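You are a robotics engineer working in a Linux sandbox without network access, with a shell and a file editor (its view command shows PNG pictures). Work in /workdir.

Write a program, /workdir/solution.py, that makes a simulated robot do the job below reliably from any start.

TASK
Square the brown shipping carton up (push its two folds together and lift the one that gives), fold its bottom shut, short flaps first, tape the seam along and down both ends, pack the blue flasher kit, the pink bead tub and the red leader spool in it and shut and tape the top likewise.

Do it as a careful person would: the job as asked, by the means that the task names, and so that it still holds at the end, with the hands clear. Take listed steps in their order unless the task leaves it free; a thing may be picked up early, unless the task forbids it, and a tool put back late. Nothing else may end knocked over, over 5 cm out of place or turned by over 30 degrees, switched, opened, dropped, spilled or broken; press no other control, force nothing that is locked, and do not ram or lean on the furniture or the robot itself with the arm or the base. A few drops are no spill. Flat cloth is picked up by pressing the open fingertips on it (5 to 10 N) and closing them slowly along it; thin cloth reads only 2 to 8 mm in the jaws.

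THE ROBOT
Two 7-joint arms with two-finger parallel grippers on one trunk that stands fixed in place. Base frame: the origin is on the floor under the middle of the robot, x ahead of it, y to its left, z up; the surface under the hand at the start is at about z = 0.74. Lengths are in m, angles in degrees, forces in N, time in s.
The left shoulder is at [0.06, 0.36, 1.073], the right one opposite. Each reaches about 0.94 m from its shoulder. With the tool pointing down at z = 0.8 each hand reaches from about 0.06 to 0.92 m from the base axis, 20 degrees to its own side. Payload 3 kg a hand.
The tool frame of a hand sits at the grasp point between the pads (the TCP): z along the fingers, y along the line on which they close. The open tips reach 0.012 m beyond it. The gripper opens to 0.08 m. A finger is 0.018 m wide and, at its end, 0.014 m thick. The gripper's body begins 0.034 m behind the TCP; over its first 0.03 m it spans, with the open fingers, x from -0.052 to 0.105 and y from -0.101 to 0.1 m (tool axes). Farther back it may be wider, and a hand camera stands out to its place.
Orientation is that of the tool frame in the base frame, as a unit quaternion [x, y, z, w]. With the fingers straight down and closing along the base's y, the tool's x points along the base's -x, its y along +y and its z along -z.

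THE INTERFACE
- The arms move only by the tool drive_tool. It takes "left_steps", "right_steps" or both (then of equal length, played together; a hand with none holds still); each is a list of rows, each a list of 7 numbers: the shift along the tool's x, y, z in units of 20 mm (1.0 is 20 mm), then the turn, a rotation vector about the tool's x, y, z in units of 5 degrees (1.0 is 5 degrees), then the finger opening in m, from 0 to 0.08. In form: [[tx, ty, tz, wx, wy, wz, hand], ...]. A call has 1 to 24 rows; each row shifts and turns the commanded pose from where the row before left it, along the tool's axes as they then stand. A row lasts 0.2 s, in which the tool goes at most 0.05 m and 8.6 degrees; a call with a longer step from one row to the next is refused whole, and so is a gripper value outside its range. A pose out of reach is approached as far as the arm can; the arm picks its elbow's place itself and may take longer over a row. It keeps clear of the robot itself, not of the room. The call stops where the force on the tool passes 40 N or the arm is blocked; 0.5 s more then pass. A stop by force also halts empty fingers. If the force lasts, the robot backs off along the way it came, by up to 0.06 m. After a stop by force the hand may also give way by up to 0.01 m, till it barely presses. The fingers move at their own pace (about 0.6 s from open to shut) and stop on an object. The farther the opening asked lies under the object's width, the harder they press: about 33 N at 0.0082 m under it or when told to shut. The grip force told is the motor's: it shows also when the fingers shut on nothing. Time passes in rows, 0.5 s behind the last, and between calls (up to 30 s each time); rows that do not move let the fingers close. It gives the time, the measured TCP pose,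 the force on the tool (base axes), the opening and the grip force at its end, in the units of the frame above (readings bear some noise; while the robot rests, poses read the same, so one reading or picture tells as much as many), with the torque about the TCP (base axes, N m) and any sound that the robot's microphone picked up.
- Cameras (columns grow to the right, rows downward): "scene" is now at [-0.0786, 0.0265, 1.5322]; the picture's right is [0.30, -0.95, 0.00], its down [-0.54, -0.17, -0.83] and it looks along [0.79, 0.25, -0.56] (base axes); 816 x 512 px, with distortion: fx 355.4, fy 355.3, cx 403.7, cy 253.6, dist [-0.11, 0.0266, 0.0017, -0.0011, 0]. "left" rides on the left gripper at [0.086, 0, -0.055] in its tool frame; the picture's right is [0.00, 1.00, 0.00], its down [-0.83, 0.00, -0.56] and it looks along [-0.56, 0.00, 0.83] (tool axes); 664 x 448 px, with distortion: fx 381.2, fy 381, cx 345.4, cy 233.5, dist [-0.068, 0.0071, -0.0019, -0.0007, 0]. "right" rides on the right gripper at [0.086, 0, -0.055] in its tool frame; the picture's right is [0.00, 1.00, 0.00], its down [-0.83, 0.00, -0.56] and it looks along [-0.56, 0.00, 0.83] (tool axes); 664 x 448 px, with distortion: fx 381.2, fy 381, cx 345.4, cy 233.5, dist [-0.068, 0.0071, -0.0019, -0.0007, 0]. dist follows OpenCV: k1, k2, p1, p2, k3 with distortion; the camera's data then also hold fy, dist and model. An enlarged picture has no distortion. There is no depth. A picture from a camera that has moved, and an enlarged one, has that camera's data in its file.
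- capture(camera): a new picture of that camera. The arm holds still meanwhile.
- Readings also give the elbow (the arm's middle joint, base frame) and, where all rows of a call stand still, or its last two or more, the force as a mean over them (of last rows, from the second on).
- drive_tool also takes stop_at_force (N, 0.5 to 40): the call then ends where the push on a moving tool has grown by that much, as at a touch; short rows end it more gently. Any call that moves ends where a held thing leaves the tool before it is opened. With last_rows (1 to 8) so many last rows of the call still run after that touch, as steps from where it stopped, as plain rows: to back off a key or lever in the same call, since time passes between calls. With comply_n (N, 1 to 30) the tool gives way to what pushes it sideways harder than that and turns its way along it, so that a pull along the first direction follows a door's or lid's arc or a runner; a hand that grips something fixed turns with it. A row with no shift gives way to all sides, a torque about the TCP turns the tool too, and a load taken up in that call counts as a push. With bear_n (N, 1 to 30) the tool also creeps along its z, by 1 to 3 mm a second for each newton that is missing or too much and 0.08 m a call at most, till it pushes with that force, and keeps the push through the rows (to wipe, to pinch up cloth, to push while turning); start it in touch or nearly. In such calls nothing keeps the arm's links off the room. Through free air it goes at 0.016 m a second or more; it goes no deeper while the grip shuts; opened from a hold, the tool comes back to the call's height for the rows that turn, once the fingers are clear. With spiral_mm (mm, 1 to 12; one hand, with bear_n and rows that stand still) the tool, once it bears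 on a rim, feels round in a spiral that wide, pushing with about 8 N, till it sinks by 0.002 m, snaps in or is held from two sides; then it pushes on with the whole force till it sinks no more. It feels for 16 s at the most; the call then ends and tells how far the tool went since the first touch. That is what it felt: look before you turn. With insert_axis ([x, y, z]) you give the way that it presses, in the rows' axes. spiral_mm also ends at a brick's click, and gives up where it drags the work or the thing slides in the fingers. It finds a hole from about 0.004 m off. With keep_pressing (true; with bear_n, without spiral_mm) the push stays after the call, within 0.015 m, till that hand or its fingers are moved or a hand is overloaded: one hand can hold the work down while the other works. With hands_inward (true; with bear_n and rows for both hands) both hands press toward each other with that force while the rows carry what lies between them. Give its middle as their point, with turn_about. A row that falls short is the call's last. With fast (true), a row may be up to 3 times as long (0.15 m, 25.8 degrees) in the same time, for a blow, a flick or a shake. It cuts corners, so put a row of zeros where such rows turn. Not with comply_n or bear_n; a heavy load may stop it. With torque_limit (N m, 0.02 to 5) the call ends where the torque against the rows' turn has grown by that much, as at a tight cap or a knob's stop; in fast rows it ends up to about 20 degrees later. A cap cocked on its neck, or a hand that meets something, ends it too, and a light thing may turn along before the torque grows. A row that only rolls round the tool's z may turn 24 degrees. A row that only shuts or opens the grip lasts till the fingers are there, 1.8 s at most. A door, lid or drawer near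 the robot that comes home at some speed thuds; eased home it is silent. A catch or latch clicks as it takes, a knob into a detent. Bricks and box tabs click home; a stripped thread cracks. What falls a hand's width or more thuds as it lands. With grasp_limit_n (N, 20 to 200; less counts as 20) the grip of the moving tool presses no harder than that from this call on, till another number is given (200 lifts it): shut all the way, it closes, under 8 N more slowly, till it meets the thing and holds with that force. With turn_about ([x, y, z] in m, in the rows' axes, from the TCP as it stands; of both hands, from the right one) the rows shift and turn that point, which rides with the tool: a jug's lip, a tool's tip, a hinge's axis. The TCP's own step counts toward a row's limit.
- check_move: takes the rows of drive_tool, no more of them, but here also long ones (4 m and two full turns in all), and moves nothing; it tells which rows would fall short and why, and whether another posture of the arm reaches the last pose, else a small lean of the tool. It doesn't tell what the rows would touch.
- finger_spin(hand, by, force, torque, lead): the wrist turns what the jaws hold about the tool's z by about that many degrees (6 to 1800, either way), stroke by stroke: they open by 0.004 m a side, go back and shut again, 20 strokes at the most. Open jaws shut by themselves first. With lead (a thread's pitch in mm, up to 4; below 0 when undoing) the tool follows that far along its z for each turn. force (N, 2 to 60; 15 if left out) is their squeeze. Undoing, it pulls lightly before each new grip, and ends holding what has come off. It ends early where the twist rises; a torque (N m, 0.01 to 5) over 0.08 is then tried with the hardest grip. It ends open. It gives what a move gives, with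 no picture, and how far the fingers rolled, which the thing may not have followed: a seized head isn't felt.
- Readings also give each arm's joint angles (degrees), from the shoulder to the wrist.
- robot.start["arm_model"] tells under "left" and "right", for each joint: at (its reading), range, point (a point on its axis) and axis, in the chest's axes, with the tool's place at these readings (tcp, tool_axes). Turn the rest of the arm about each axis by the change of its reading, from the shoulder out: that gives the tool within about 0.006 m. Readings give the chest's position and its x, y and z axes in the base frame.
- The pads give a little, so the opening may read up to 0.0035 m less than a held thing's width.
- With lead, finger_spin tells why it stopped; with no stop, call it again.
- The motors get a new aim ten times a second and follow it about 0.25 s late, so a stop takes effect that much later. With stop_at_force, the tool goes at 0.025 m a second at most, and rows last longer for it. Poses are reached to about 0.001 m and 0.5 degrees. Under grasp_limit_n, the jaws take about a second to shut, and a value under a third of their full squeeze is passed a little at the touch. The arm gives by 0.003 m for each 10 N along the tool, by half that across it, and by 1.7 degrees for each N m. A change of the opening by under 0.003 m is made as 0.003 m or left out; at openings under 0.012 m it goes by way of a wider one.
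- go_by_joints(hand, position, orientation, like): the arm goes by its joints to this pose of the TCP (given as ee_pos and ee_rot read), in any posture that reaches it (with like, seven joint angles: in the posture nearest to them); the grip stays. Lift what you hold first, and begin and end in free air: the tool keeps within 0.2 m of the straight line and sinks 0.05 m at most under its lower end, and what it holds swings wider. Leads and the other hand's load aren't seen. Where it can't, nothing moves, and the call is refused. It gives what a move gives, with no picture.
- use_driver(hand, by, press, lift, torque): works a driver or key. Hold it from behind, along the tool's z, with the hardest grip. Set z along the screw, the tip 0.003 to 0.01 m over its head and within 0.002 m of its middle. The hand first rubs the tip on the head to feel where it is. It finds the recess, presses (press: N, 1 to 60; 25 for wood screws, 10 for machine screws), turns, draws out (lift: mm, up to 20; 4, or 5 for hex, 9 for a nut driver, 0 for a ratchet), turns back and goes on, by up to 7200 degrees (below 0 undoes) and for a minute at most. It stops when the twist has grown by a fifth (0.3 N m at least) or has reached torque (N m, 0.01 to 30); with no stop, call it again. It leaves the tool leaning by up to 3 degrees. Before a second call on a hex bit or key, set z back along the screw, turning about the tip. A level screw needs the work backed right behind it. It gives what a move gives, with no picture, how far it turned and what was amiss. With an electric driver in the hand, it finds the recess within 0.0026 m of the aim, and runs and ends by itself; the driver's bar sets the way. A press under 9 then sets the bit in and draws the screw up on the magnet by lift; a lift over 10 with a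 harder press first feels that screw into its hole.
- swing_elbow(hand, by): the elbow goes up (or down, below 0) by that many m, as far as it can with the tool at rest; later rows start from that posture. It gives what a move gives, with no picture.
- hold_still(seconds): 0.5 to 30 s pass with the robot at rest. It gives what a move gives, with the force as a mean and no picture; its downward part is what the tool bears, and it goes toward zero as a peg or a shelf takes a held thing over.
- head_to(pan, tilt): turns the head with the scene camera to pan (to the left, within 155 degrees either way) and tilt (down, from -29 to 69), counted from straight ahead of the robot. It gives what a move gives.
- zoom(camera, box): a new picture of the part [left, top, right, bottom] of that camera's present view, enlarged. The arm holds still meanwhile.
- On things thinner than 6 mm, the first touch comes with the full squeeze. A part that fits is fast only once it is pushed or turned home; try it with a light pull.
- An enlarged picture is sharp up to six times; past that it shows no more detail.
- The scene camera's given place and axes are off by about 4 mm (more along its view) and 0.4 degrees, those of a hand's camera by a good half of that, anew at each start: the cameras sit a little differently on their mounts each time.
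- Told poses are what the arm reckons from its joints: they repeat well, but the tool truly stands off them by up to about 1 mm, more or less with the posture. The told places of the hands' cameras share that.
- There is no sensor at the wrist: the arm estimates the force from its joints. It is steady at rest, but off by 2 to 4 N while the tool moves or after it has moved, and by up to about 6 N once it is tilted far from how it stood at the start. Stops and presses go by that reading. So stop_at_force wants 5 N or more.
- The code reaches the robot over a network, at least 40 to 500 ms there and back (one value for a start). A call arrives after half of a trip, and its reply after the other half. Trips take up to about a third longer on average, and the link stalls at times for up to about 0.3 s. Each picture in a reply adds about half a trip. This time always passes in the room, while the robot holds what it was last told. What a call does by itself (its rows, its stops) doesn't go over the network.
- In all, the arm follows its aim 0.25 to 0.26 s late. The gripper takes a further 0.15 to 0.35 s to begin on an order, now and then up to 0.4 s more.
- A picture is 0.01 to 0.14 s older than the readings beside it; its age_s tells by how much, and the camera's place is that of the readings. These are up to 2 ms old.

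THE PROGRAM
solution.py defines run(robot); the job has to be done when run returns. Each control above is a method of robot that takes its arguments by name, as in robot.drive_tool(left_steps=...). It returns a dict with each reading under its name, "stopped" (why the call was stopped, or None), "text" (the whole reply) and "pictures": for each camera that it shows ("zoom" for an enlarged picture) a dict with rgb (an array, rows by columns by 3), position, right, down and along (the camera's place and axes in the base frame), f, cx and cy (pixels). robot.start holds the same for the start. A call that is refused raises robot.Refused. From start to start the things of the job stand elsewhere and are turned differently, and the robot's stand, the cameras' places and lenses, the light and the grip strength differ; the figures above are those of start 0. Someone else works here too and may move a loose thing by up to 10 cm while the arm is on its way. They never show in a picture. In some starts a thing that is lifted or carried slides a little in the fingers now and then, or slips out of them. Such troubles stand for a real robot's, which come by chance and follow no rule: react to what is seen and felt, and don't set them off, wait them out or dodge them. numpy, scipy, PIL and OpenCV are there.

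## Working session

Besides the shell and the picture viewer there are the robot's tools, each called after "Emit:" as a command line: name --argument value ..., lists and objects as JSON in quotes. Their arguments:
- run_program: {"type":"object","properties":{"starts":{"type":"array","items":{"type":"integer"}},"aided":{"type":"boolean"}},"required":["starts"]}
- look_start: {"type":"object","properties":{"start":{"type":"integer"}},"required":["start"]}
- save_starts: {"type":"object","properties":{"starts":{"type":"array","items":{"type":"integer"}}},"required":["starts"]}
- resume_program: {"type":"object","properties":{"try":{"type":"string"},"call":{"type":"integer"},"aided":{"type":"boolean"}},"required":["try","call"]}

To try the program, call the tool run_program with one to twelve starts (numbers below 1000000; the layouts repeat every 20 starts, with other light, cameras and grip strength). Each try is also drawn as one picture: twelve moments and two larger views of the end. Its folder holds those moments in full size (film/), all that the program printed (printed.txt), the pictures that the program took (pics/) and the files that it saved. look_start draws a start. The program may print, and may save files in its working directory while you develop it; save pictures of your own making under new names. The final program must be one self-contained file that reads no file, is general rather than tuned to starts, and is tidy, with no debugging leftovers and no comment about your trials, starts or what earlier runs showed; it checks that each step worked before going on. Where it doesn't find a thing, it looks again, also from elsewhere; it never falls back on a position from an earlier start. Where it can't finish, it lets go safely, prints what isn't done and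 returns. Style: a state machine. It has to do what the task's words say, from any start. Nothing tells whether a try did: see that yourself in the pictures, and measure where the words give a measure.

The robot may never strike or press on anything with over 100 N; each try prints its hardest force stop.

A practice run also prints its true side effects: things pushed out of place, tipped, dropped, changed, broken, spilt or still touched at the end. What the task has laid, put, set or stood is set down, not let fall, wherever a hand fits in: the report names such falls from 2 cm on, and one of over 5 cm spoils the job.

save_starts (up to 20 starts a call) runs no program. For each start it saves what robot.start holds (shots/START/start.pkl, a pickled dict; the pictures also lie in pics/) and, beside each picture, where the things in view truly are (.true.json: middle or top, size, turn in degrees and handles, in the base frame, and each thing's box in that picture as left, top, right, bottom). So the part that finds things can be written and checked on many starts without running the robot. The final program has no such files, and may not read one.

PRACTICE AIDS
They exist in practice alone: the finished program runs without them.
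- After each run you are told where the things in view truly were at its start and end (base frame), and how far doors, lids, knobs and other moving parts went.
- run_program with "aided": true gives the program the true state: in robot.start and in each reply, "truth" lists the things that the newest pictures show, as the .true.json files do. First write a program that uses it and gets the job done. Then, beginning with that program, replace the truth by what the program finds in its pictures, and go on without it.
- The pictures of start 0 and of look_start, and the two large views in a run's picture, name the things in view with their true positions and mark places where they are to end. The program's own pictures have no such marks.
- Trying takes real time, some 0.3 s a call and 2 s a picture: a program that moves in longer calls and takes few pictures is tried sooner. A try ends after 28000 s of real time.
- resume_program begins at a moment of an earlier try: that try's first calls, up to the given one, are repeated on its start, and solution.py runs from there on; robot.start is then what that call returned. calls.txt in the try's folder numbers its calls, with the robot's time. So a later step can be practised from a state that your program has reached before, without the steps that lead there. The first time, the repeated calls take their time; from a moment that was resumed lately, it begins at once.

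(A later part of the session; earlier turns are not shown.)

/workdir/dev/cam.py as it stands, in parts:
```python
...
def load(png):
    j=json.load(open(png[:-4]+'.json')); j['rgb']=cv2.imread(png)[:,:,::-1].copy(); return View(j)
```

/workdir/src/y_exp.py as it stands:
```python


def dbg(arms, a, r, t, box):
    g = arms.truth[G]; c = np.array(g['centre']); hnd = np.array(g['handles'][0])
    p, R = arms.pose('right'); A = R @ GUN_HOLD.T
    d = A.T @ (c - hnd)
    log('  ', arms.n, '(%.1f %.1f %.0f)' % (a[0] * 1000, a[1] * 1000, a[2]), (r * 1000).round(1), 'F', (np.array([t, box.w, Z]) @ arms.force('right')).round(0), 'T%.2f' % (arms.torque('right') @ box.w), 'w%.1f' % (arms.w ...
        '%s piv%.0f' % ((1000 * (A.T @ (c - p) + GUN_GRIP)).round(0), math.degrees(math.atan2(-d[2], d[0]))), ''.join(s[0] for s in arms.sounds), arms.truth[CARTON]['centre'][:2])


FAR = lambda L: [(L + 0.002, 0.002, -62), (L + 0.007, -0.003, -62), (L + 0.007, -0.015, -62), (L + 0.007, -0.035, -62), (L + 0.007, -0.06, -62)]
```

```bash
cd /workdir; python3 - <<'E'
import pickle,glob
for s in (2,3,8,10,13,15):
    f=sorted(glob.glob(f'runs/066_start{s}/look_*gun_lifted.pkl'))[0]
    print(s,pickle.load(open(f,'rb'))[3]['right_grip_force'],end=' | ')
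E
for s in 2 8 10 13; do echo; echo ==$s; sed -n '/-- tape/,/-- back/p' runs/066_start$s/log.txt | grep "^   " | grep -E "\(0.0 4.0|\(22|-60.0 -62|s \[" | cut -c1-120; done; grep -B3 -A3 "SLIP" runs/066_start{2,13}/log.txt | sed 's/C\[[^g]*gun/gun/;s/C\[.*//;s/runs.066_//;s/the held thing.*one//' | cut -c1-200
```

```text
2 35.1 | 3 41.3 | 8 23.9 | 10 31.7 | 13 35.3 | 15 20.9 | 
==2
   155 (0.0 4.0 4) [-1.1  6.8] F [-0. -1. -3.] T0.23 w22.0 [-1.  0.  1.] piv-0  [0.459, -0.15]
   166 (221.9 6.0 -62) [220.5   8.4] F [-2. -2.  4.] T0.71 w21.9 [-1.  0.  1.] piv-0 srrrrr [0.459, -0.149]
   170 (233.9 -60.0 -62) [236.2 -61.2] F [ 4. -1.  0.] T-0.74 w22.0 [-0.  0.  0.] piv-0 rr [0.461, -0.148]
   173 (234.9 -60.0 -42) [237.4 -60.1] F [ 4. -2. -1.] T-0.64 w22.0 [-0. -1.  0.] piv-0 s [0.461, -0.148]

==8
   158 (0.0 4.0 4) [-0.8  5.1] F [-2. -0. -2.] T-0.12 w22.6 [0. 1. 0.] piv-0 rr [0.376, -0.157]
   167 (221.9 6.0 -62) [222.1   6.7] F [-1. -0. -1.] T-0.20 w22.6 [-1.  1.  0.] piv0 rrrrrrr [0.376, -0.157]
   171 (234.2 -60.0 -62) [237.2 -60.2] F [ 4. -1. -1.] T-0.84 w22.2 [ 1. -2.  0.] piv-0 rr [0.377, -0.157]
   174 (235.2 -60.0 -42) [235.7 -59.3] F [ 2.  0. -3.] T-0.82 w22.6 [ 1. -2.  1.] piv-1 s [0.377, -0.157]

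==10
   159 (0.0 4.0 4) [-1.4  4.2] F [-4. -2. -3.] T0.19 w22.4 [-1.  1. -0.] piv0 rr [0.459, -0.147]
   168 (221.9 6.0 -62) [221.6   8. ] F [-3. -3. -0.] T0.26 w22.2 [-2.  1. -1.] piv1 rrrrrr [0.459, -0.147]
   172 (234.2 -60.0 -62) [236.9 -62.1] F [ 3. -2. -4.] T-0.65 w22.0 [-1. -0. -1.] piv0 rr [0.46, -0.147]
   175 (235.2 -60.0 -42) [236.6 -60. ] F [ 1. -2. -5.] T-0.60 w22.1 [-1. -0. -0.] piv-0 s [0.46, -0.147]
   389 (0.0 4.0 4) [-2.5  4.5] F [-3. -3. -5.] T0.12 w22.0 [0. 0. 1.] piv-0 srrr [0.532, -0.284]
   399 (221.9 6.0 -62) [220.7   6.2] F [-2. -3. -0.] T0.34 w22.4 [-2.  1.  1.] piv-0 rrrrrr [0.532, -0.284]
   405 (230.1 -60.0 -62) [231.9 -62.9] F [ 4. -2. -5.] T-0.86 w22.6 [-1. -1.  1.] piv-0 rrsr [0.536, -0.283]
   408 (231.1 -60.0 -42) [232.5 -61.1] F [ 4. -2. -5.] T-0.72 w22.5 [-1. -2.  1.] piv-0 s [0.536, -0.283]

==13
   160 (0.0 4.0 4) [-1.3  5.2] F [-4.  2.  3.] T0.19 w22.2 [-1. -0. -0.] piv0 rrr [0.374, -0.154]
   170 (221.9 6.0 -62) [220.2   7.1] F [-4.  2.  3.] T0.47 w22.2 [-1.  1.  0.] piv0 rrrrrr [0.375, -0.154]
   174 (233.9 -60.0 -62) [237.1 -62.8] F [ 3.  0. -1.] T-0.71 w22.2 [-1. -1. -1.] piv0 rr [0.376, -0.154]
   177 (234.9 -60.0 -42) [236.3 -61. ] F [ 1.  0. -2.] T-0.69 w22.2 [-1. -0. -0.] piv-0 s [0.376, -0.154]
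   421 (0.0 4.0 4) [-0.4  5.2] F [-4.  1.  2.] T0.32 w22.2 [ 0.  0. -1.] piv-0 srrr [0.477, -0.271]
   431 (221.9 6.0 -62) [221.7   7.6] F [-5.  2.  0.] T0.29 w22.2 [-0.  0. -1.] piv0 rrrrrr [0.477, -0.271]
   434 (235.8 -60.0 -62) [239.4 -61.9] F [ 2.  1. -1.] T-0.74 w22.2 [-0. -1. -1.] piv0 rrsr [0.478, -0.271]
   437 (236.8 -60.0 -42) [239.  -60.8] F [ 1. -0. -2.] T-0.51 w22.2 [-0.  0. -1.] piv-0 s [0.478, -0.271]
start2/log.txt-[267] gripped 0.0509: L[-1. -2.  2.] R[ 2. -1.  2.] E0.28,-0.36 
start2/log.txt-  heard 269 ['thud']
start2/log.txt-  stop 269 stopped in row 7 (left hand):  [] [-3.3 -4.1  2.2] [0.7 1.1 2.3] [0.5198 0.0514 1.0078] [ 0.4646 -0.4604  1.1503]
start2/log.txt:SLIP pink bead tub stopped in row 7 (left hand): 
start2/log.txt-[275] look top_pack1 gun[0.495, -0.621, 0.769] kit[0.477, -0.174, 0.759] tub[0.7, 0.048, 0.757] spool[0.484, 0.23, 0.756]
start2/log.txt-  stop 276 None ['left hand out of reach, approached as far as the arm can: row 8 (row 8: the arm is stretched; short by 0.017 m and 3.0 degrees)'] [-2.4 -2.   2.8] [ 0.1 -0.2  2. ] [0.
start2/log.txt-TROUBLE a pose is out of reach 276 [30.8, 61.1, -10.0, 29.2, 3.5, 112.4, -17.9] [-12.5, -23.9, -4.9, 131.3, 7.9, 75.5, -108.9] 
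--
start13/log.txt-[248] hover: L[ 1. -0. -0.] R[2. 1. 0.] E0.32,-0.34 
start13/log.txt-[251] gripped 0.0488: L[ 2. -1.  0.] R[-1.  2. -0.] E0.30,-0.34 
start13/log.txt-  stop 252 stopped in row 4 (left hand):  [] [ 1.3 -0.4 -0.4] [-0.7  1.  -1. ] [0.5631 0.1875 0.864 ] [ 0.45   -0.4377  1.1501]
start13/log.txt:SLIP blue flasher kit stopped in row 4 (left hand): 
start13/log.txt-[258] look top_pack0 gun[0.395, -0.598, 0.769] kit[0.562, 0.195, 0.755] tub[0.475, 0.21, 0.757] spool[0.38, 0.205, 0.756]
start13/log.txt-[262] look item0_above 
start13/log.txt--- blue flasher kit from call 262 t 492.1
--
start13/log.txt-[286] gripped 0.0511: L[0. 0. 3.] R[ 0.  1. -2.] E0.28,-0.34 
start13/log.txt-  heard 288 ['thud']
start13/log.txt-  stop 288 stopped in row 10 (left hand):  [] [0.7 0.9 0.5] [-0.9 -0.1 -1.2] [ 0.4478 -0.055   1.0085] [ 0.4498 -0.4376  1.15  ]
start13/log.txt:SLIP pink bead tub stopped in row 10 (left hand): 
start13/log.txt-[294] look top_pack1 gun[0.395, -0.598, 0.769] kit[0.459, -0.149, 0.759] tub[0.595, 0.208, 0.757] spool[0.38, 0.205, 0.756]
start13/log.txt-[297] look item1_above gun[0.395, -0.598, 0.769] kit[0.459, -0.149, 0.759] tub[0.595, 0.208, 0.757] spool[0.38, 0.205, 0.756]
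start13/log.txt--- pink bead tub from call 297 t 550.2
```

```bash
cd /workdir; ls; wc -l src/*; cat mk.sh; cat src/a_motion.py
```

```text
dev
mk.sh
pics
runs
shots
solution.py
src
start0
  221 src/a_motion.py
  421 src/c_skills.py
  189 src/x_dev.py
   11 src/y_exp.py
  842 total
#!/bin/bash
cd /workdir; cat src/a_motion.py src/c_skills.py src/x_dev.py src/y_exp.py > solution.py; echo "def job(arms):
    $1" >> solution.py; python3 -c "import ast;ast.parse(open('solution.py').read())"
"""Erect a shipping carton, tape its bottom, pack three things in it and tape its top."""
import math
from dataclasses import dataclass, replace

import cv2
import numpy as np
from scipy.spatial.transform import Rotation as Rot

X, Y, Z = np.eye(3)
HANDS = ("left", "right")
SIDE = {"left": 1, "right": -1}
SHOULDER = {"left": np.array([0.06, 0.36, 0.0]), "right": np.array([0.06, -0.36, 0.0])}
DOWN = np.diag([-1.0, 1.0, -1.0])
TABLE = 0.74

# The carton: half sizes to the middle of the board, and to its outside.
HALF_L, HALF_W, BOARD = 0.1117, 0.0767, 0.0035
INNER_L, INNER_W = 0.11, 0.075
OUT_L, OUT_W = HALF_L + BOARD / 2, HALF_W + BOARD / 2
WALL, FLAP = 0.101, 0.075
HINGE = {"bottom": 0.1775, "top": 0.1048}  # height of the upper long flaps' creases, by the side that is up
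SHORT_DROP = 0.004                         # the short flaps' creases lie this much lower

# The tape gun, in its own frame (x to the nose, z along the roller).
GUN_HEIGHT = 0.029
GUN_GRIP = np.array([-0.04, -0.0175, 0.0])
GUN_ROLLER = np.array([0.1415, -0.0505, 0.0])
ROLLER_RADIUS = 0.012
TAPE_DOWN = 0.06                           # how far the tape goes down each end


class Trouble(Exception):
    """A step did not go as planned."""


# ---------------------------------------------------------------- geometry

def sin(deg):
    return math.sin(math.radians(deg))


def cos(deg):
    return math.cos(math.radians(deg))


def unit(v):
    return np.asarray(v, float) / np.linalg.norm(v)


def rot(axis, deg):
    return Rot.from_rotvec(unit(axis) * deg, degrees=True).as_matrix()


def heading(deg):
    return np.array([cos(deg), sin(deg), 0.0])


def azimuth(v):
    return math.degrees(math.atan2(v[1], v[0]))


def wrap(deg, period=360):
    return (deg + period / 2) % period - period / 2


def spot(x, y):
    return np.array([x, y, TABLE])


def tool(z, x):
    """Tool axes with the fingers along z and the camera as nearly toward x as can be."""
    z = unit(z)
    y = unit(np.cross(z, x))
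    return np.column_stack([np.cross(y, z), y, z])


def leaning(toward, deg):
    """Straight down, tipped by deg toward a level direction."""
    return -Z * cos(deg) + toward * sin(deg)


def tip_on(R, point, normal, opening=0.0):
    """TCP at which the fingertips just touch a plane, their middle over the given point of it."""
    reach = 0.009 * abs(R[:, 0] @ normal) + (opening / 2 + 0.014) * abs(R[:, 1] @ normal)
    return point + normal * reach - 0.012 * R[:, 2]


def lean_and_roll(hand, p, R):
    """A tool pose as lean from the vertical and roll, the roll within the wrist's range."""
    axis = np.cross(-Z, R[:, 2])
    size = np.linalg.norm(axis)
    lean = axis * (math.degrees(math.atan2(size, -R[2, 2])) / size if size > 1e-9 else 0)
    roll = azimuth(Rot.from_rotvec(-lean, degrees=True).as_matrix() @ R @ -X)
    middle = azimuth(p - 0.2 * R[:, 2] - SHOULDER[hand]) - 45 * SIDE[hand]
    return np.array([lean[0], lean[1], middle + wrap(roll - middle)])


def from_lean_and_roll(a):
    return Rot.from_rotvec([a[0], a[1], 0], degrees=True).as_matrix() @ rot(Z, a[2]) @ DOWN


@dataclass
class Place:
    """Where a thing is: a point on the table and a level direction u; w is square to u, away from the robot."""
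    at: np.ndarray
    u: np.ndarray
    skew: float = 90.0

    @property
    def w(self):
        return np.cross(self.u, Z)

    def __call__(self, u=0.0, w=0.0, z=0.0):
        return self.at + u * self.u + w * self.w + z * Z

    def toward(self, end, share):
        """That share of the way to another place."""
        return Place(self.at + (end.at - self.at) * share, rot(Z, wrap(azimuth(end.u) - azimuth(self.u)) * share) @ self.u)


# ---------------------------------------------------------------- arms

class Arms:
    """Moves the hands through waypoints (position, axes[, opening]) and keeps the latest readings."""

    def __init__(self, robot):
        self.robot = robot
        self.reading = robot.start
        self.sounds = []
        if "left_ee_pos" not in self.reading:
            self.call("hold_still", seconds=0.5)
        self.opening = {h: 0.0 if self.reading[h + "_grip_force"] > 5 else min(0.08, self.width(h)) for h in HANDS}
        self.resync()

    def call(self, name, **arguments):
        reply = getattr(self.robot, name)(**arguments)
        if "left_ee_pos" in reply:
            self.reading = reply
        for line in reply["text"].split("\n"):
            if line.startswith("heard:"):
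                self.sounds += [s.strip() for s in line[6:].split(",")]
        return reply

    def pose(self, hand):
        return np.array(self.reading[hand + "_ee_pos"], float), Rot.from_quat(self.reading[hand + "_ee_rot"]).as_matrix()

    def force(self, hand):
        return np.array(self.reading[hand + "_force"], float)

    def torque(self, hand):
        return np.array(self.reading[hand + "_torque"], float)

    def width(self, hand):
        return float(self.reading[hand + "_gripper_width"])

    def resync(self):
        self.aim = {h: self.pose(h) for h in HANDS}

    def wait(self, seconds):
        self.call("hold_still", seconds=seconds)

    def plan(self, paths, step, turn):
        """Rows for the hands, which pass their k-th waypoints together."""
        ends = {h: self.aim[h] for h in paths}
        rows = {h: [] for h in paths}
        for k in range(max(map(len, paths.values()))):
            legs, count = {}, 1
            for h, path in paths.items():
                p1, R1, *opening = path[min(k, len(path) - 1)]
                p0, R0 = ends[h]
                a0, a1 = lean_and_roll(h, p0, R0), lean_and_roll(h, p1, R1)
                way = Rot.from_matrix([from_lean_and_roll(a) for a in np.linspace(a0, a1, 9)])
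                sweep = 8 * math.degrees((way[:-1].inv() * way[1:]).magnitude().max())
                count = max(count, math.ceil(np.linalg.norm(p1 - p0) / step), math.ceil(sweep / turn))
                legs[h], ends[h] = (p1 - p0, a0, a1), (p1, R1)
                self.opening[h] = opening[0] if opening else self.opening[h]
            for h, (shift, a0, a1) in legs.items():
                axes = [from_lean_and_roll(a) for a in np.linspace(a0, a1, count + 1)]
                for R, S in zip(axes, axes[1:]):
                    row = [*(R.T @ shift / count / 0.02), *(Rot.from_matrix(R.T @ S).as_rotvec(degrees=True) / 5), self.opening[h]]
                    rows[h].append([float(v) for v in row])
        return rows, ends

    def go(self, left=None, right=None, step=0.04, turn=8.0, **options):
        """Drive along the paths. Tells whether a touch that was asked for ended it; any other stop is trouble."""
        paths = {h: p if isinstance(p, list) else [p] for h, p in (("left", left), ("right", right)) if p is not None}
        rows, ends = self.plan(paths, step, turn)
        for k in range(0, max(map(len, rows.values())), 24):
            reply = self.call("drive_tool", **{h + "_steps": r[k:k + 24] for h, r in rows.items()}, **options)
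            if reply["stopped"] or "out of reach" in reply["text"]:
                self.resync()
                if "as was asked" in (reply["stopped"] or ""):
                    return True
                raise Trouble(reply["stopped"] or "a pose is out of reach")
        self.aim.update(ends)
        return False

    def move(self, hand, path, **options):
        return self.go(**{hand: path}, **options)

    def both(self, pose, values, **options):
        """Both hands along pose(side, value), side being 1 for the left hand and -1 for the right."""
        return self.go(**{h: [pose(SIDE[h], v) for v in values] for h in HANDS}, **options)

    def shifted(self, hand, by):
        return self.aim[hand][0] + by, self.aim[hand][1]

    def grip(self, hand, opening, **options):
        self.move(hand, (*self.aim[hand], opening), **options)

    def go_by_joints(self, hand, p, R):
        """Go to a pose in free air and arrive with the elbow up."""
        bearing = -SIDE[hand] * azimuth(p - SHOULDER[hand])
        like = [bearing, -15, 0, 125, 0, 70, bearing + SIDE[hand] * lean_and_roll(hand, p, R)[2]]
        reply = self.call("go_by_joints", hand=hand, position=p.tolist(), orientation=Rot.from_matrix(R).as_quat().tolist(),
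                          like=[float(v) for v in like])
        self.resync()
        if reply["stopped"]:
            raise Trouble(reply["stopped"])
```

```bash
cd /workdir; cat src/c_skills.py
```

```text
# ---------------------------------------------------------------- handling the carton

def steps(start, end, size):
    """Values from just after start to end, at most size apart."""
    return np.linspace(start, end, math.ceil(abs(end - start) / size) + 1)[1:]


def raised(pose, by):
    return (pose[0] + by * Z, *pose[1:])


def press(arms, hand, pose, force, deepest=0.02):
    """Lower the hand along pose(depth) until it bears down with that force; tells the depth."""
    depth, free = 0.0, min(arms.force(hand)[2], 3)
    while (missing := force + free - arms.force(hand)[2]) > 1.5:
        depth += min(0.005, missing / 3000)
        if depth > deepest:
            raise Trouble("there is nothing to press on")
        arms.move(hand, pose(depth), step=0.003)
    return depth


def drag(arms, flat, end):
    """Press the open left fingertips on the flat carton and draw it to another place."""
    def on(place, z):
        return place(-0.03, 0, 0.022 + z), tool(-Z, place.u), 0.07

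    arms.go(left=on(flat, 0.13))
    yield "hover"
    arms.go(left=on(flat, 0.002), step=0.025)
    depth = press(arms, "left", lambda d: on(flat, 0.002 - d), 7)
    yield "pressed %.4f" % depth
    arms.go(left=[on(flat.toward(end, k), 0.002 - depth) for k in steps(0, 1, 0.06)])
    yield "dragged"
    arms.go(left=on(end, 0.06))


def upper_crease(tube, angle):
    """The inside of the lying carton's upper right crease, when its short walls stand at that angle."""
    return tube(-INNER_L - 2 * INNER_W * cos(angle), 0, BOARD + 2 * INNER_W * sin(angle))


def corner_at(tube, point, tilt):
    """The open right hand across the creases, with the tip of its right finger at a point."""
    R = tool(leaning(tube.u, tilt), -tube.w)
    return point - R @ [0, -0.0175, 0.012], R, 0.035


def open_carton(arms, flat, higher=0.0, squeeze=0.011, peak=133.5):
    """Push the two folds together, lift the right one and take it past square, so that the walls stay upright.

    The folds only give when the fingertips push on them at the height of their creases.
    """
    u = flat.u

    def stop(inward, tilt=7.0, z=0.0):
        R = tool(leaning(-u, tilt), u)
        height = np.interp(tilt, [7, 18, 33], [0.0048, 0.009, 0.016])
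        return flat(INNER_L - inward, 0, height + z) - R @ [-0.009, 0, 0.012], R, 0.04

    def pushing(side, inward, z=0.0):
        return stop(inward, 7, z) if side > 0 else corner_at(flat, upper_crease(flat, 2) + inward * u + (z + higher) * Z, 10)

    def lifting(side, angle):
        inward = np.interp(angle, [8, 30, 84], [squeeze, 0.004, 0.002])
        if side > 0:
            return stop(inward, np.interp(angle, [40, 58, 80], [7, 18, 33]))
        return corner_at(flat, upper_crease(flat, angle) + inward * u + (0.002 + higher) * Z, 10)

    arms.both(lambda s, z: pushing(s, -0.012, z), [0.13])
    yield "hover"
    arms.both(lambda s, z: pushing(s, -0.012, z), [0.025])
    arms.both(lambda s, z: pushing(s, -0.012, z), [0], step=0.007)
    arms.both(pushing, [squeeze], step=0.003)
    yield "squeezed"
    arms.go(right=lifting(-1, 8), step=0.003)
    yield "a8"
    arms.both(lifting, steps(8, 34, 1.5))
    yield "a34"
    arms.both(lifting, steps(34, 60, 2.5))
    yield "a60"
    arms.both(lifting, steps(60, 84, 2.5))
    yield "a84"
    on_top = lambda angle, depth: corner_at(flat, upper_crease(flat, angle) + 0.002 * u + (0.002 - depth) * Z, 4)
    arms.go(right=on_top(84, 0), turn=2)
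    depth = press(arms, "right", lambda d: on_top(84, d), 18)
    yield "pressed %.4f" % depth
    arms.go(left=[arms.shifted("left", 0.02 * u + 0.04 * Z), (flat(0.22, 0.03, 0.25), tool(-Z, u))])
    yield "left gone"
    yield from bend(arms, on_top, depth, 84, peak)


def bend(arms, on_top, depth, start, peak):
    """Take the walls to the peak angle with the hand that presses on the top, and let them come back."""
    def eased(angle):
        return on_top(angle, depth - np.interp(abs(angle - 90), [12, 32], [0, 0.005]))

    arms.go(right=[eased(a) for a in steps(start, peak, 3)])
    yield "peak"
    arms.wait(5)
    yield "held"
    arms.go(right=[on_top(a, depth - 0.012) for a in steps(peak, 90, 4)])
    arms.go(right=arms.shifted("right", 0.08 * Z))
    yield "free"


def square_up(arms, tube, peak):
    """Bend the lying carton's walls to the peak angle by pressing on its top."""
    def on_top(angle, depth):
        return corner_at(tube, upper_crease(tube, angle) + (0.01 if peak > 90 else 0.165) * tube.u + (0.005 - depth) * Z, 0)

    arms.go(right=on_top(tube.skew, -0.1))
    yield "hover"
    arms.go(right=on_top(tube.skew, 0), step=0.025)
    depth = press(arms, "right", lambda d: on_top(tube.skew, d), 16)
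    yield "pressed %.4f" % depth
    yield from bend(arms, on_top, depth, tube.skew, peak)


def pinch(side, middle, u, half, tilt, lean):
    """Shut fingers on an end wall, tipped toward it by tilt; lean turns the hand about the line between the hands."""
    w, out = np.cross(u, Z), side * u
    R = tool(leaning(w, lean) * cos(tilt) - out * sin(tilt), -w * cos(lean) - Z * sin(lean))
    return tip_on(R, middle + half * out, out) + 0.014 * sin(tilt) * leaning(w, lean), R, 0.0


def carry(arms, hold, shares, apart):
    """Take the carton by its end walls and move it: hold(side, share of the way, half gap) tells the hands' poses."""
    tight = OUT_L - 0.0025
    arms.both(lambda s, _: raised(hold(s, 0, apart), 0.07), [0])
    yield "hover"
    arms.both(lambda s, _: hold(s, 0, 0.128), [0])
    arms.both(lambda s, _: hold(s, 0, tight), [0], step=0.004)
    yield "pinched"
    arms.both(lambda s, k: raised(hold(s, k, tight), min(0.002, 0.03 * k)), shares)
    yield "moved"
    arms.both(lambda s, _: hold(s, 1, tight), [0], step=0.002)
    arms.both(lambda s, _: hold(s, 1, 0.128), [0], step=0.005)
    arms.both(lambda s, _: raised(hold(s, 1, apart), 0.07), [0])


def tip_over(arms, grip, edge, end, turn, lean):
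    """Tip the carton by a quarter turn over one of its lower edges, which glides to end meanwhile."""
    def hold(side, share, half):
        place = edge.toward(end, share)
        Q = rot(Z, azimuth(place.u) - azimuth(edge.u)) @ rot(edge.u, turn * share)
        return pinch(side, place.at + Q @ (grip - edge.at), place.u, half, 65, lean - turn * share)

    yield from carry(arms, hold, steps(0, 1, 0.03), 0.16)


def slide(arms, box, end, hinge):
    """Turn and slide the carton with its upper flaps folded in."""
    def hold(side, share, half):
        place = box.toward(end, share)
        return pinch(side, place(0, 0.035, hinge - 0.012), place.u, half, *((24, 14) if side > 0 else (18, -38)))

    yield from carry(arms, hold, steps(0, 1, 0.05), 0.132)


def flap_push(R, crease, out, angle, radius, clear=0.0):
    """Shut fingers on the outside of a flap that stands at angle (inward from upright) on its crease."""
    normal = out * cos(angle) + Z * sin(angle)
    point = crease + radius * (Z * cos(angle) - out * sin(angle)) + (BOARD / 2 + clear) * normal
    return tip_on(R, point, normal), R, 0.0


def fold_short_flaps(arms, box, hinge):
    """Fold both short flaps in together, and well past level, so that they spring back less."""
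    def push(side, angle, clear=0.0):
        R = tool(leaning(-side * box.u, np.interp(angle, [60, 90, 115], [45, 55, 45])), -box.w)
        return flap_push(R, box(side * HALF_L, -0.006 * side, hinge - SHORT_DROP), side * box.u, angle,
                         np.interp(angle, [60, 90, 115], [0.06, 0.042, 0.034]), clear)

    arms.both(lambda s, _: (push(s, 0, 0.03)[0] + 0.07 * Z, *push(s, 0)[1:]), [0])
    yield "hover"
    arms.both(lambda s, _: push(s, 0, 0.012), [0])
    arms.both(push, [0, *steps(0, 60, 4)])
    yield "s60"
    arms.both(push, steps(60, 118, 4))
    yield "s118"
    arms.wait(5)
    arms.both(lambda s, a: push(s, a, 0.003), steps(118, 50, 6))
    arms.go(arms.shifted("left", 0.09 * Z + 0.05 * box.u), arms.shifted("right", 0.09 * Z - 0.05 * box.u))


def fold_long_flaps(arms, box, hinge, start):
    """The right hand turns the far long flap in by its end, which also keeps the carton in place.

    The left hand holds the short flaps down until they are under that flap, and then folds the near one.
    """
    def by_end(angle, opening=0.0, back=0.0):
        up = Z * cos(angle) - box.w * sin(angle)
        R = tool(box.u * sin(80) - up * cos(80), up)
        return box(-0.1, HALF_W, hinge) + 0.055 * up - back * R[:, 2], R, opening

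    def on_short_flaps(z, w=0.003):
        R = tool(leaning(box.w, 20), box.w)
        return box(0, w, hinge + z) - R @ [-0.009, 0, 0.012], R, 0.08

    def near(angle, clear=0.0):
        return flap_push(tool(leaning(box.w, 20), box.u), box(-0.02, -HALF_W, hinge), -box.w, angle, 0.063, clear)

    def far(angle, clear=0.0):
        return flap_push(tool(leaning(box.u, 55), box.u), box(-0.09, HALF_W, hinge), box.w, angle, 0.06, clear)

    arms.go([on_short_flaps(0.2), on_short_flaps(0.11)], [raised(by_end(start, 0.06, 0.08), 0.08), by_end(start, 0.06, 0.05)])
    yield "hover"
    arms.go(right=by_end(start, 0.06), step=0.015)
    arms.grip("right", 0.0, grasp_limit_n=25)
    arms.wait(0.7)
    yield "gripped %.4f" % arms.width("right")
    arms.go(left=on_short_flaps(0.04))
    arms.go(left=on_short_flaps(-0.0075), step=0.006)
    yield "held"
    arms.go(right=[by_end(a) for a in steps(start, 42, 4)])
    yield "a42"
    arms.go(left=on_short_flaps(0.008), step=0.005)
    arms.go(left=[on_short_flaps(0.033, -0.002), on_short_flaps(0.12, -0.05)])
    arms.go(right=[by_end(a) for a in steps(42, 60, 4)])
    yield "a60"
    arms.go(left=[raised(near(start - 10, 0.012), 0.06), near(start - 10, 0.012)])
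    arms.go(left=[near(a) for a in steps(start - 10, 45, 4)])
    yield "b45"
    arms.go(left=[*(near(a) for a in steps(45, 90, 4)), near(90, -0.004)])
    yield "b90"
    arms.go(right=[by_end(a) for a in steps(60, 42, 6)])
    arms.grip("right", 0.025)
    arms.go(right=by_end(42, 0.025, 0.04), step=0.015)
    yield "released"
    arms.go(right=[raised(by_end(42, 0.0, 0.04), 0.05), raised(far(30, 0.005), 0.02), far(30, 0.005)])
    arms.go(right=[far(a) for a in steps(30, 90, 5)])
    yield "a90"
    arms.wait(5)
    angles = steps(90, 36, 6)
    arms.go([near(a, 0.003) for a in angles], [far(a, 0.003) for a in angles])
    arms.go(arms.shifted("left", 0.1 * Z - 0.03 * box.w), arms.shifted("right", 0.1 * Z - 0.05 * box.u))


def long_flap_hand(box, side):
    """Axes and outward direction for working both long flaps at once: the left hand has the near one."""
    return tool(leaning(-side * box.u, 20), side * box.u), -side * box.w


def spread_long_flaps(arms, box, hinge):
    """Bend both long flaps outward, so that a hand fits into the carton."""
    def push(side, angle, clear=0.0):
        R, out = long_flap_hand(box, side)
        normal = -out * cos(angle) + Z * sin(angle)
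        point = box(0.025 * side, 0, hinge) + out * HALF_W + 0.06 * (Z * cos(angle) + out * sin(angle))
        return tip_on(R, point + (BOARD / 2 + clear) * normal, normal), R, 0.0

    arms.both(lambda s, _: (push(s, 0, 0.008)[0] + 0.07 * Z, *push(s, 0)[1:]), [0])
    yield "hover"
    arms.both(lambda s, _: push(s, 0, 0.008), [0])
    arms.both(push, steps(-4, 40, 4))
    yield "o40"
    arms.both(push, steps(40, 92, 4))
    yield "o92"
    arms.wait(4)
    arms.both(lambda s, a: push(s, a, 0.003), steps(92, 30, 6))
    arms.go(arms.shifted("left", 0.1 * Z), arms.shifted("right", 0.1 * Z))


def raise_long_flaps(arms, box, hinge):
    """Push the spread long flaps back by their edges, until they stay about upright."""
    def push(side, angle, clear=0.0):
        R, out = long_flap_hand(box, side)
        edge = box(0.025 * side, 0, hinge) + out * (HALF_W + FLAP * sin(angle)) + Z * FLAP * cos(angle)
        return edge + out * (0.016 + clear) - 0.014 * Z - 0.012 * R[:, 2], R, 0.0

    arms.both(lambda s, _: (push(s, 65, 0.008)[0] + 0.1 * Z, *push(s, 0)[1:]), [0])
    yield "hover"
    arms.both(lambda s, _: push(s, 65, 0.008), [0])
    arms.both(push, steps(65, 0, 4))
    yield "i30"
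    arms.both(lambda s, a: push(s, a, 0.004), steps(0, 40, 6))
    arms.go(arms.shifted("left", 0.08 * Z), arms.shifted("right", 0.08 * Z))


# ---------------------------------------------------------------- taping

def gun_axes(gun):
    return rot(Z, azimuth(gun.u))


GUN_HOLD = tool(leaning(X, 18), -X)  # the handle rests against the hand camera, so that the nose cannot droop


def gun_grasp(gun, z=0.0):
    return gun(z=GUN_HEIGHT + z) + gun_axes(gun) @ GUN_GRIP, gun_axes(gun) @ GUN_HOLD


def take_gun(arms, gun, lift=0.24):
    arms.go(right=(*gun_grasp(gun, 0.12), 0.055))
    yield "hover"
    arms.go(right=gun_grasp(gun))
    arms.grip("right", 0.0, grasp_limit_n=200)
    arms.wait(0.7)
    arms.go(right=gun_grasp(gun, lift), step=0.03)
    yield "lifted"


def put_gun_back(arms, gun, lift=0.24, via=None):
    arms.go(right=[gun_grasp(via or gun, lift), gun_grasp(gun, 0.015)], step=0.03, turn=6)
    arms.go(right=gun_grasp(gun), step=0.005)
    arms.grip("right", 0.05)
    arms.go(right=gun_grasp(gun, 0.15))


def tape_seam(arms, box, hinge):
    """Roll the tape up one end wall, along the seam and down the other end wall, and cut it there.

    A surface is felt by how far the roller stays behind its aim; the tape is heard as it comes off the roll.
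    """
    top = hinge + BOARD / 2
    t, length, radius = -box.u, 2 * OUT_L, ROLLER_RADIUS
    start = box(OUT_L, 0, top)
    in_hand = GUN_HOLD.T @ (GUN_ROLLER - GUN_GRIP)

    def gun(along, z, lean, aside=0.0):
        """The roller's middle from the seam's start; lean tips the handle back."""
        R = tool(box.w, t * sin(lean) - Z * cos(lean)) @ GUN_HOLD
        return start + along * t + z * Z + aside * box.w - R @ in_hand, R, 0.0

    def roller():
        p, R = arms.pose("right")
        return np.array([t, Z]) @ (p + R @ in_hand - start)

    def roll(*path, step=0.005):
        """Tells how many lengths of tape were heard on the way."""
        arms.sounds.clear()
        arms.go(right=[gun(*p) for p in path], step=step, turn=4)
        dbg(arms, path[-1], roller(), t, box)
        return arms.sounds.count("rip")

    def feel(path, met, what):
        for point in path:
            roll(point)
            if met(roller() - point[:2]):
                return roller()
        raise Trouble("the roller does not find " + what)

    def on_both_flaps(z, opening):
        return box(-0.03, 0, top + 0.012 + z), tool(-Z, rot(Z, -10) @ t), opening

    def on_near_flap(z):
        R = tool(rot(box.w, -12) @ leaning(box.w, 27), -box.w)
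        return box(0, -0.06, top + z) - R @ [0.009, 0, 0.012], R, 0.0

    arms.go(left=[on_both_flaps(0.2, 0.06), on_both_flaps(0.11, 0.06)])
    yield "hover"
    arms.go(left=on_both_flaps(0.06, 0.06))
    arms.go(left=on_both_flaps(0.02, 0.06), step=0.008)
    arms.go(left=[on_both_flaps(0.008, 0.035), on_both_flaps(-0.012, 0.035)], step=0.003)
    yield "held"
    arms.go(right=[gun(0.01, 0.25 - top, 0, 0.17), gun(-0.04, 0.03, 4, 0.03), gun(-0.035, -TAPE_DOWN, 4)], step=0.03, turn=6)
    wall = feel([(a, -TAPE_DOWN, 4) for a in steps(-0.018, 0.006, 0.0025)], lambda lag: lag[0] < -0.0035, "the end wall")[0]
    start = start + (wall + radius - 0.0007) * t
    for along in (0, 0.003, 0.006):
        roll((along, -TAPE_DOWN, 4))
        if roll((along, 0.004, 4), step=0.004) >= 2:
            break
        roll((-0.025, 0.004, 4), (-0.025, -TAPE_DOWN, 4), step=0.015)
    else:
        raise Trouble("the tape does not stick to the end wall")
    yield "up"
    level = feel([(0, z, 4) for z in steps(0.009, 0.03, 0.003)], lambda lag: lag[0] > -0.003, "the edge")[1]
    level = feel([(0.009, z, 4) for z in steps(level, -0.005, 0.002)], lambda lag: lag[1] > 0.003, "the flaps")[1]
    in_hand = in_hand + (level - radius - 0.0003) * GUN_HOLD[0]
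    roll((0.03, 0.008, 0))
    yield "top"
    p, R = arms.aim["left"]
    arms.go(left=[(p + 0.045 * Z, R), (p + 0.06 * Z - 0.09 * box.w, R), on_near_flap(0.04), on_near_flap(0.008)])
    arms.go(left=on_near_flap(-0.006), step=0.003)
    yield "side"
    roll((0.12, 0.008, -10), (length - 0.03, 0.0065, -45), (length - 0.005, 0.006, -62), step=0.007)
    yield "end"
    roll((length + 0.005, 0.006, -62), (length + 0.016, 0.003, -62), (length + 0.016, -0.008, -62))
    wall = feel([(length + a, -0.008, -62) for a in steps(0.014, -0.002, 0.002)], lambda lag: lag[0] > 0.002, "the end wall")[0]
    roll((wall - 0.0055, -0.006, -62), (wall - 0.0055, -TAPE_DOWN, -62), step=0.004)
    yield "down"
    for lean in (-50, -46, -42, -38, -34):
        roll((wall - 0.0045, -TAPE_DOWN, lean))
        if "snap" in arms.sounds:
            break
    roll((length + 0.045, -0.04, -35), step=0.01)
    arms.go(on_near_flap(0.14), gun(length + 0.03, 0.05, -20, 0.05), step=0.03, turn=6)


# ---------------------------------------------------------------- packing

PACK_TILT = 25


def item_grasp(at, height, toward, offset, z=0.0):
    """The left hand on a thing, tipped toward its camera's side so that the camera clears the carton's rim."""
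    R = tool(leaning(toward, PACK_TILT), toward)
    return at + offset * toward + (height - 0.017 + z) * Z - 0.012 * R[:, 2], R


def pack_item(arms, box, at, toward, height, size, offset, slot, base):
    arms.go(left=item_grasp(at, height, toward, offset, 0.09))
    yield "hover"
    arms.go(left=item_grasp(at, height, toward, offset), step=0.025)
    arms.grip("left", 0.0, grasp_limit_n=20)
    arms.wait(0.7)
    yield "gripped %.4f" % arms.width("left")
    arms.go(left=item_grasp(at, height, toward, offset, 0.24), step=0.03)
    side = box.w if slot > 0 else -box.w
    inside = lambda z: item_grasp(box(0, slot, base), height, side, offset, z)
    arms.go(left=[inside(0.24 - base), inside(0.18 - base)], step=0.03)
    yield "over"
    arms.go(left=inside(0.07), step=0.015)
    yield "in"
    touched = arms.go(left=inside(-0.002), step=0.005, stop_at_force=7)
    yield "down %s %s" % (touched, arms.pose("left")[0] - inside(0)[0])
    arms.grip("left", min(0.08, size + 0.016))
    arms.go(left=inside(0.24 - base), step=0.02)
```

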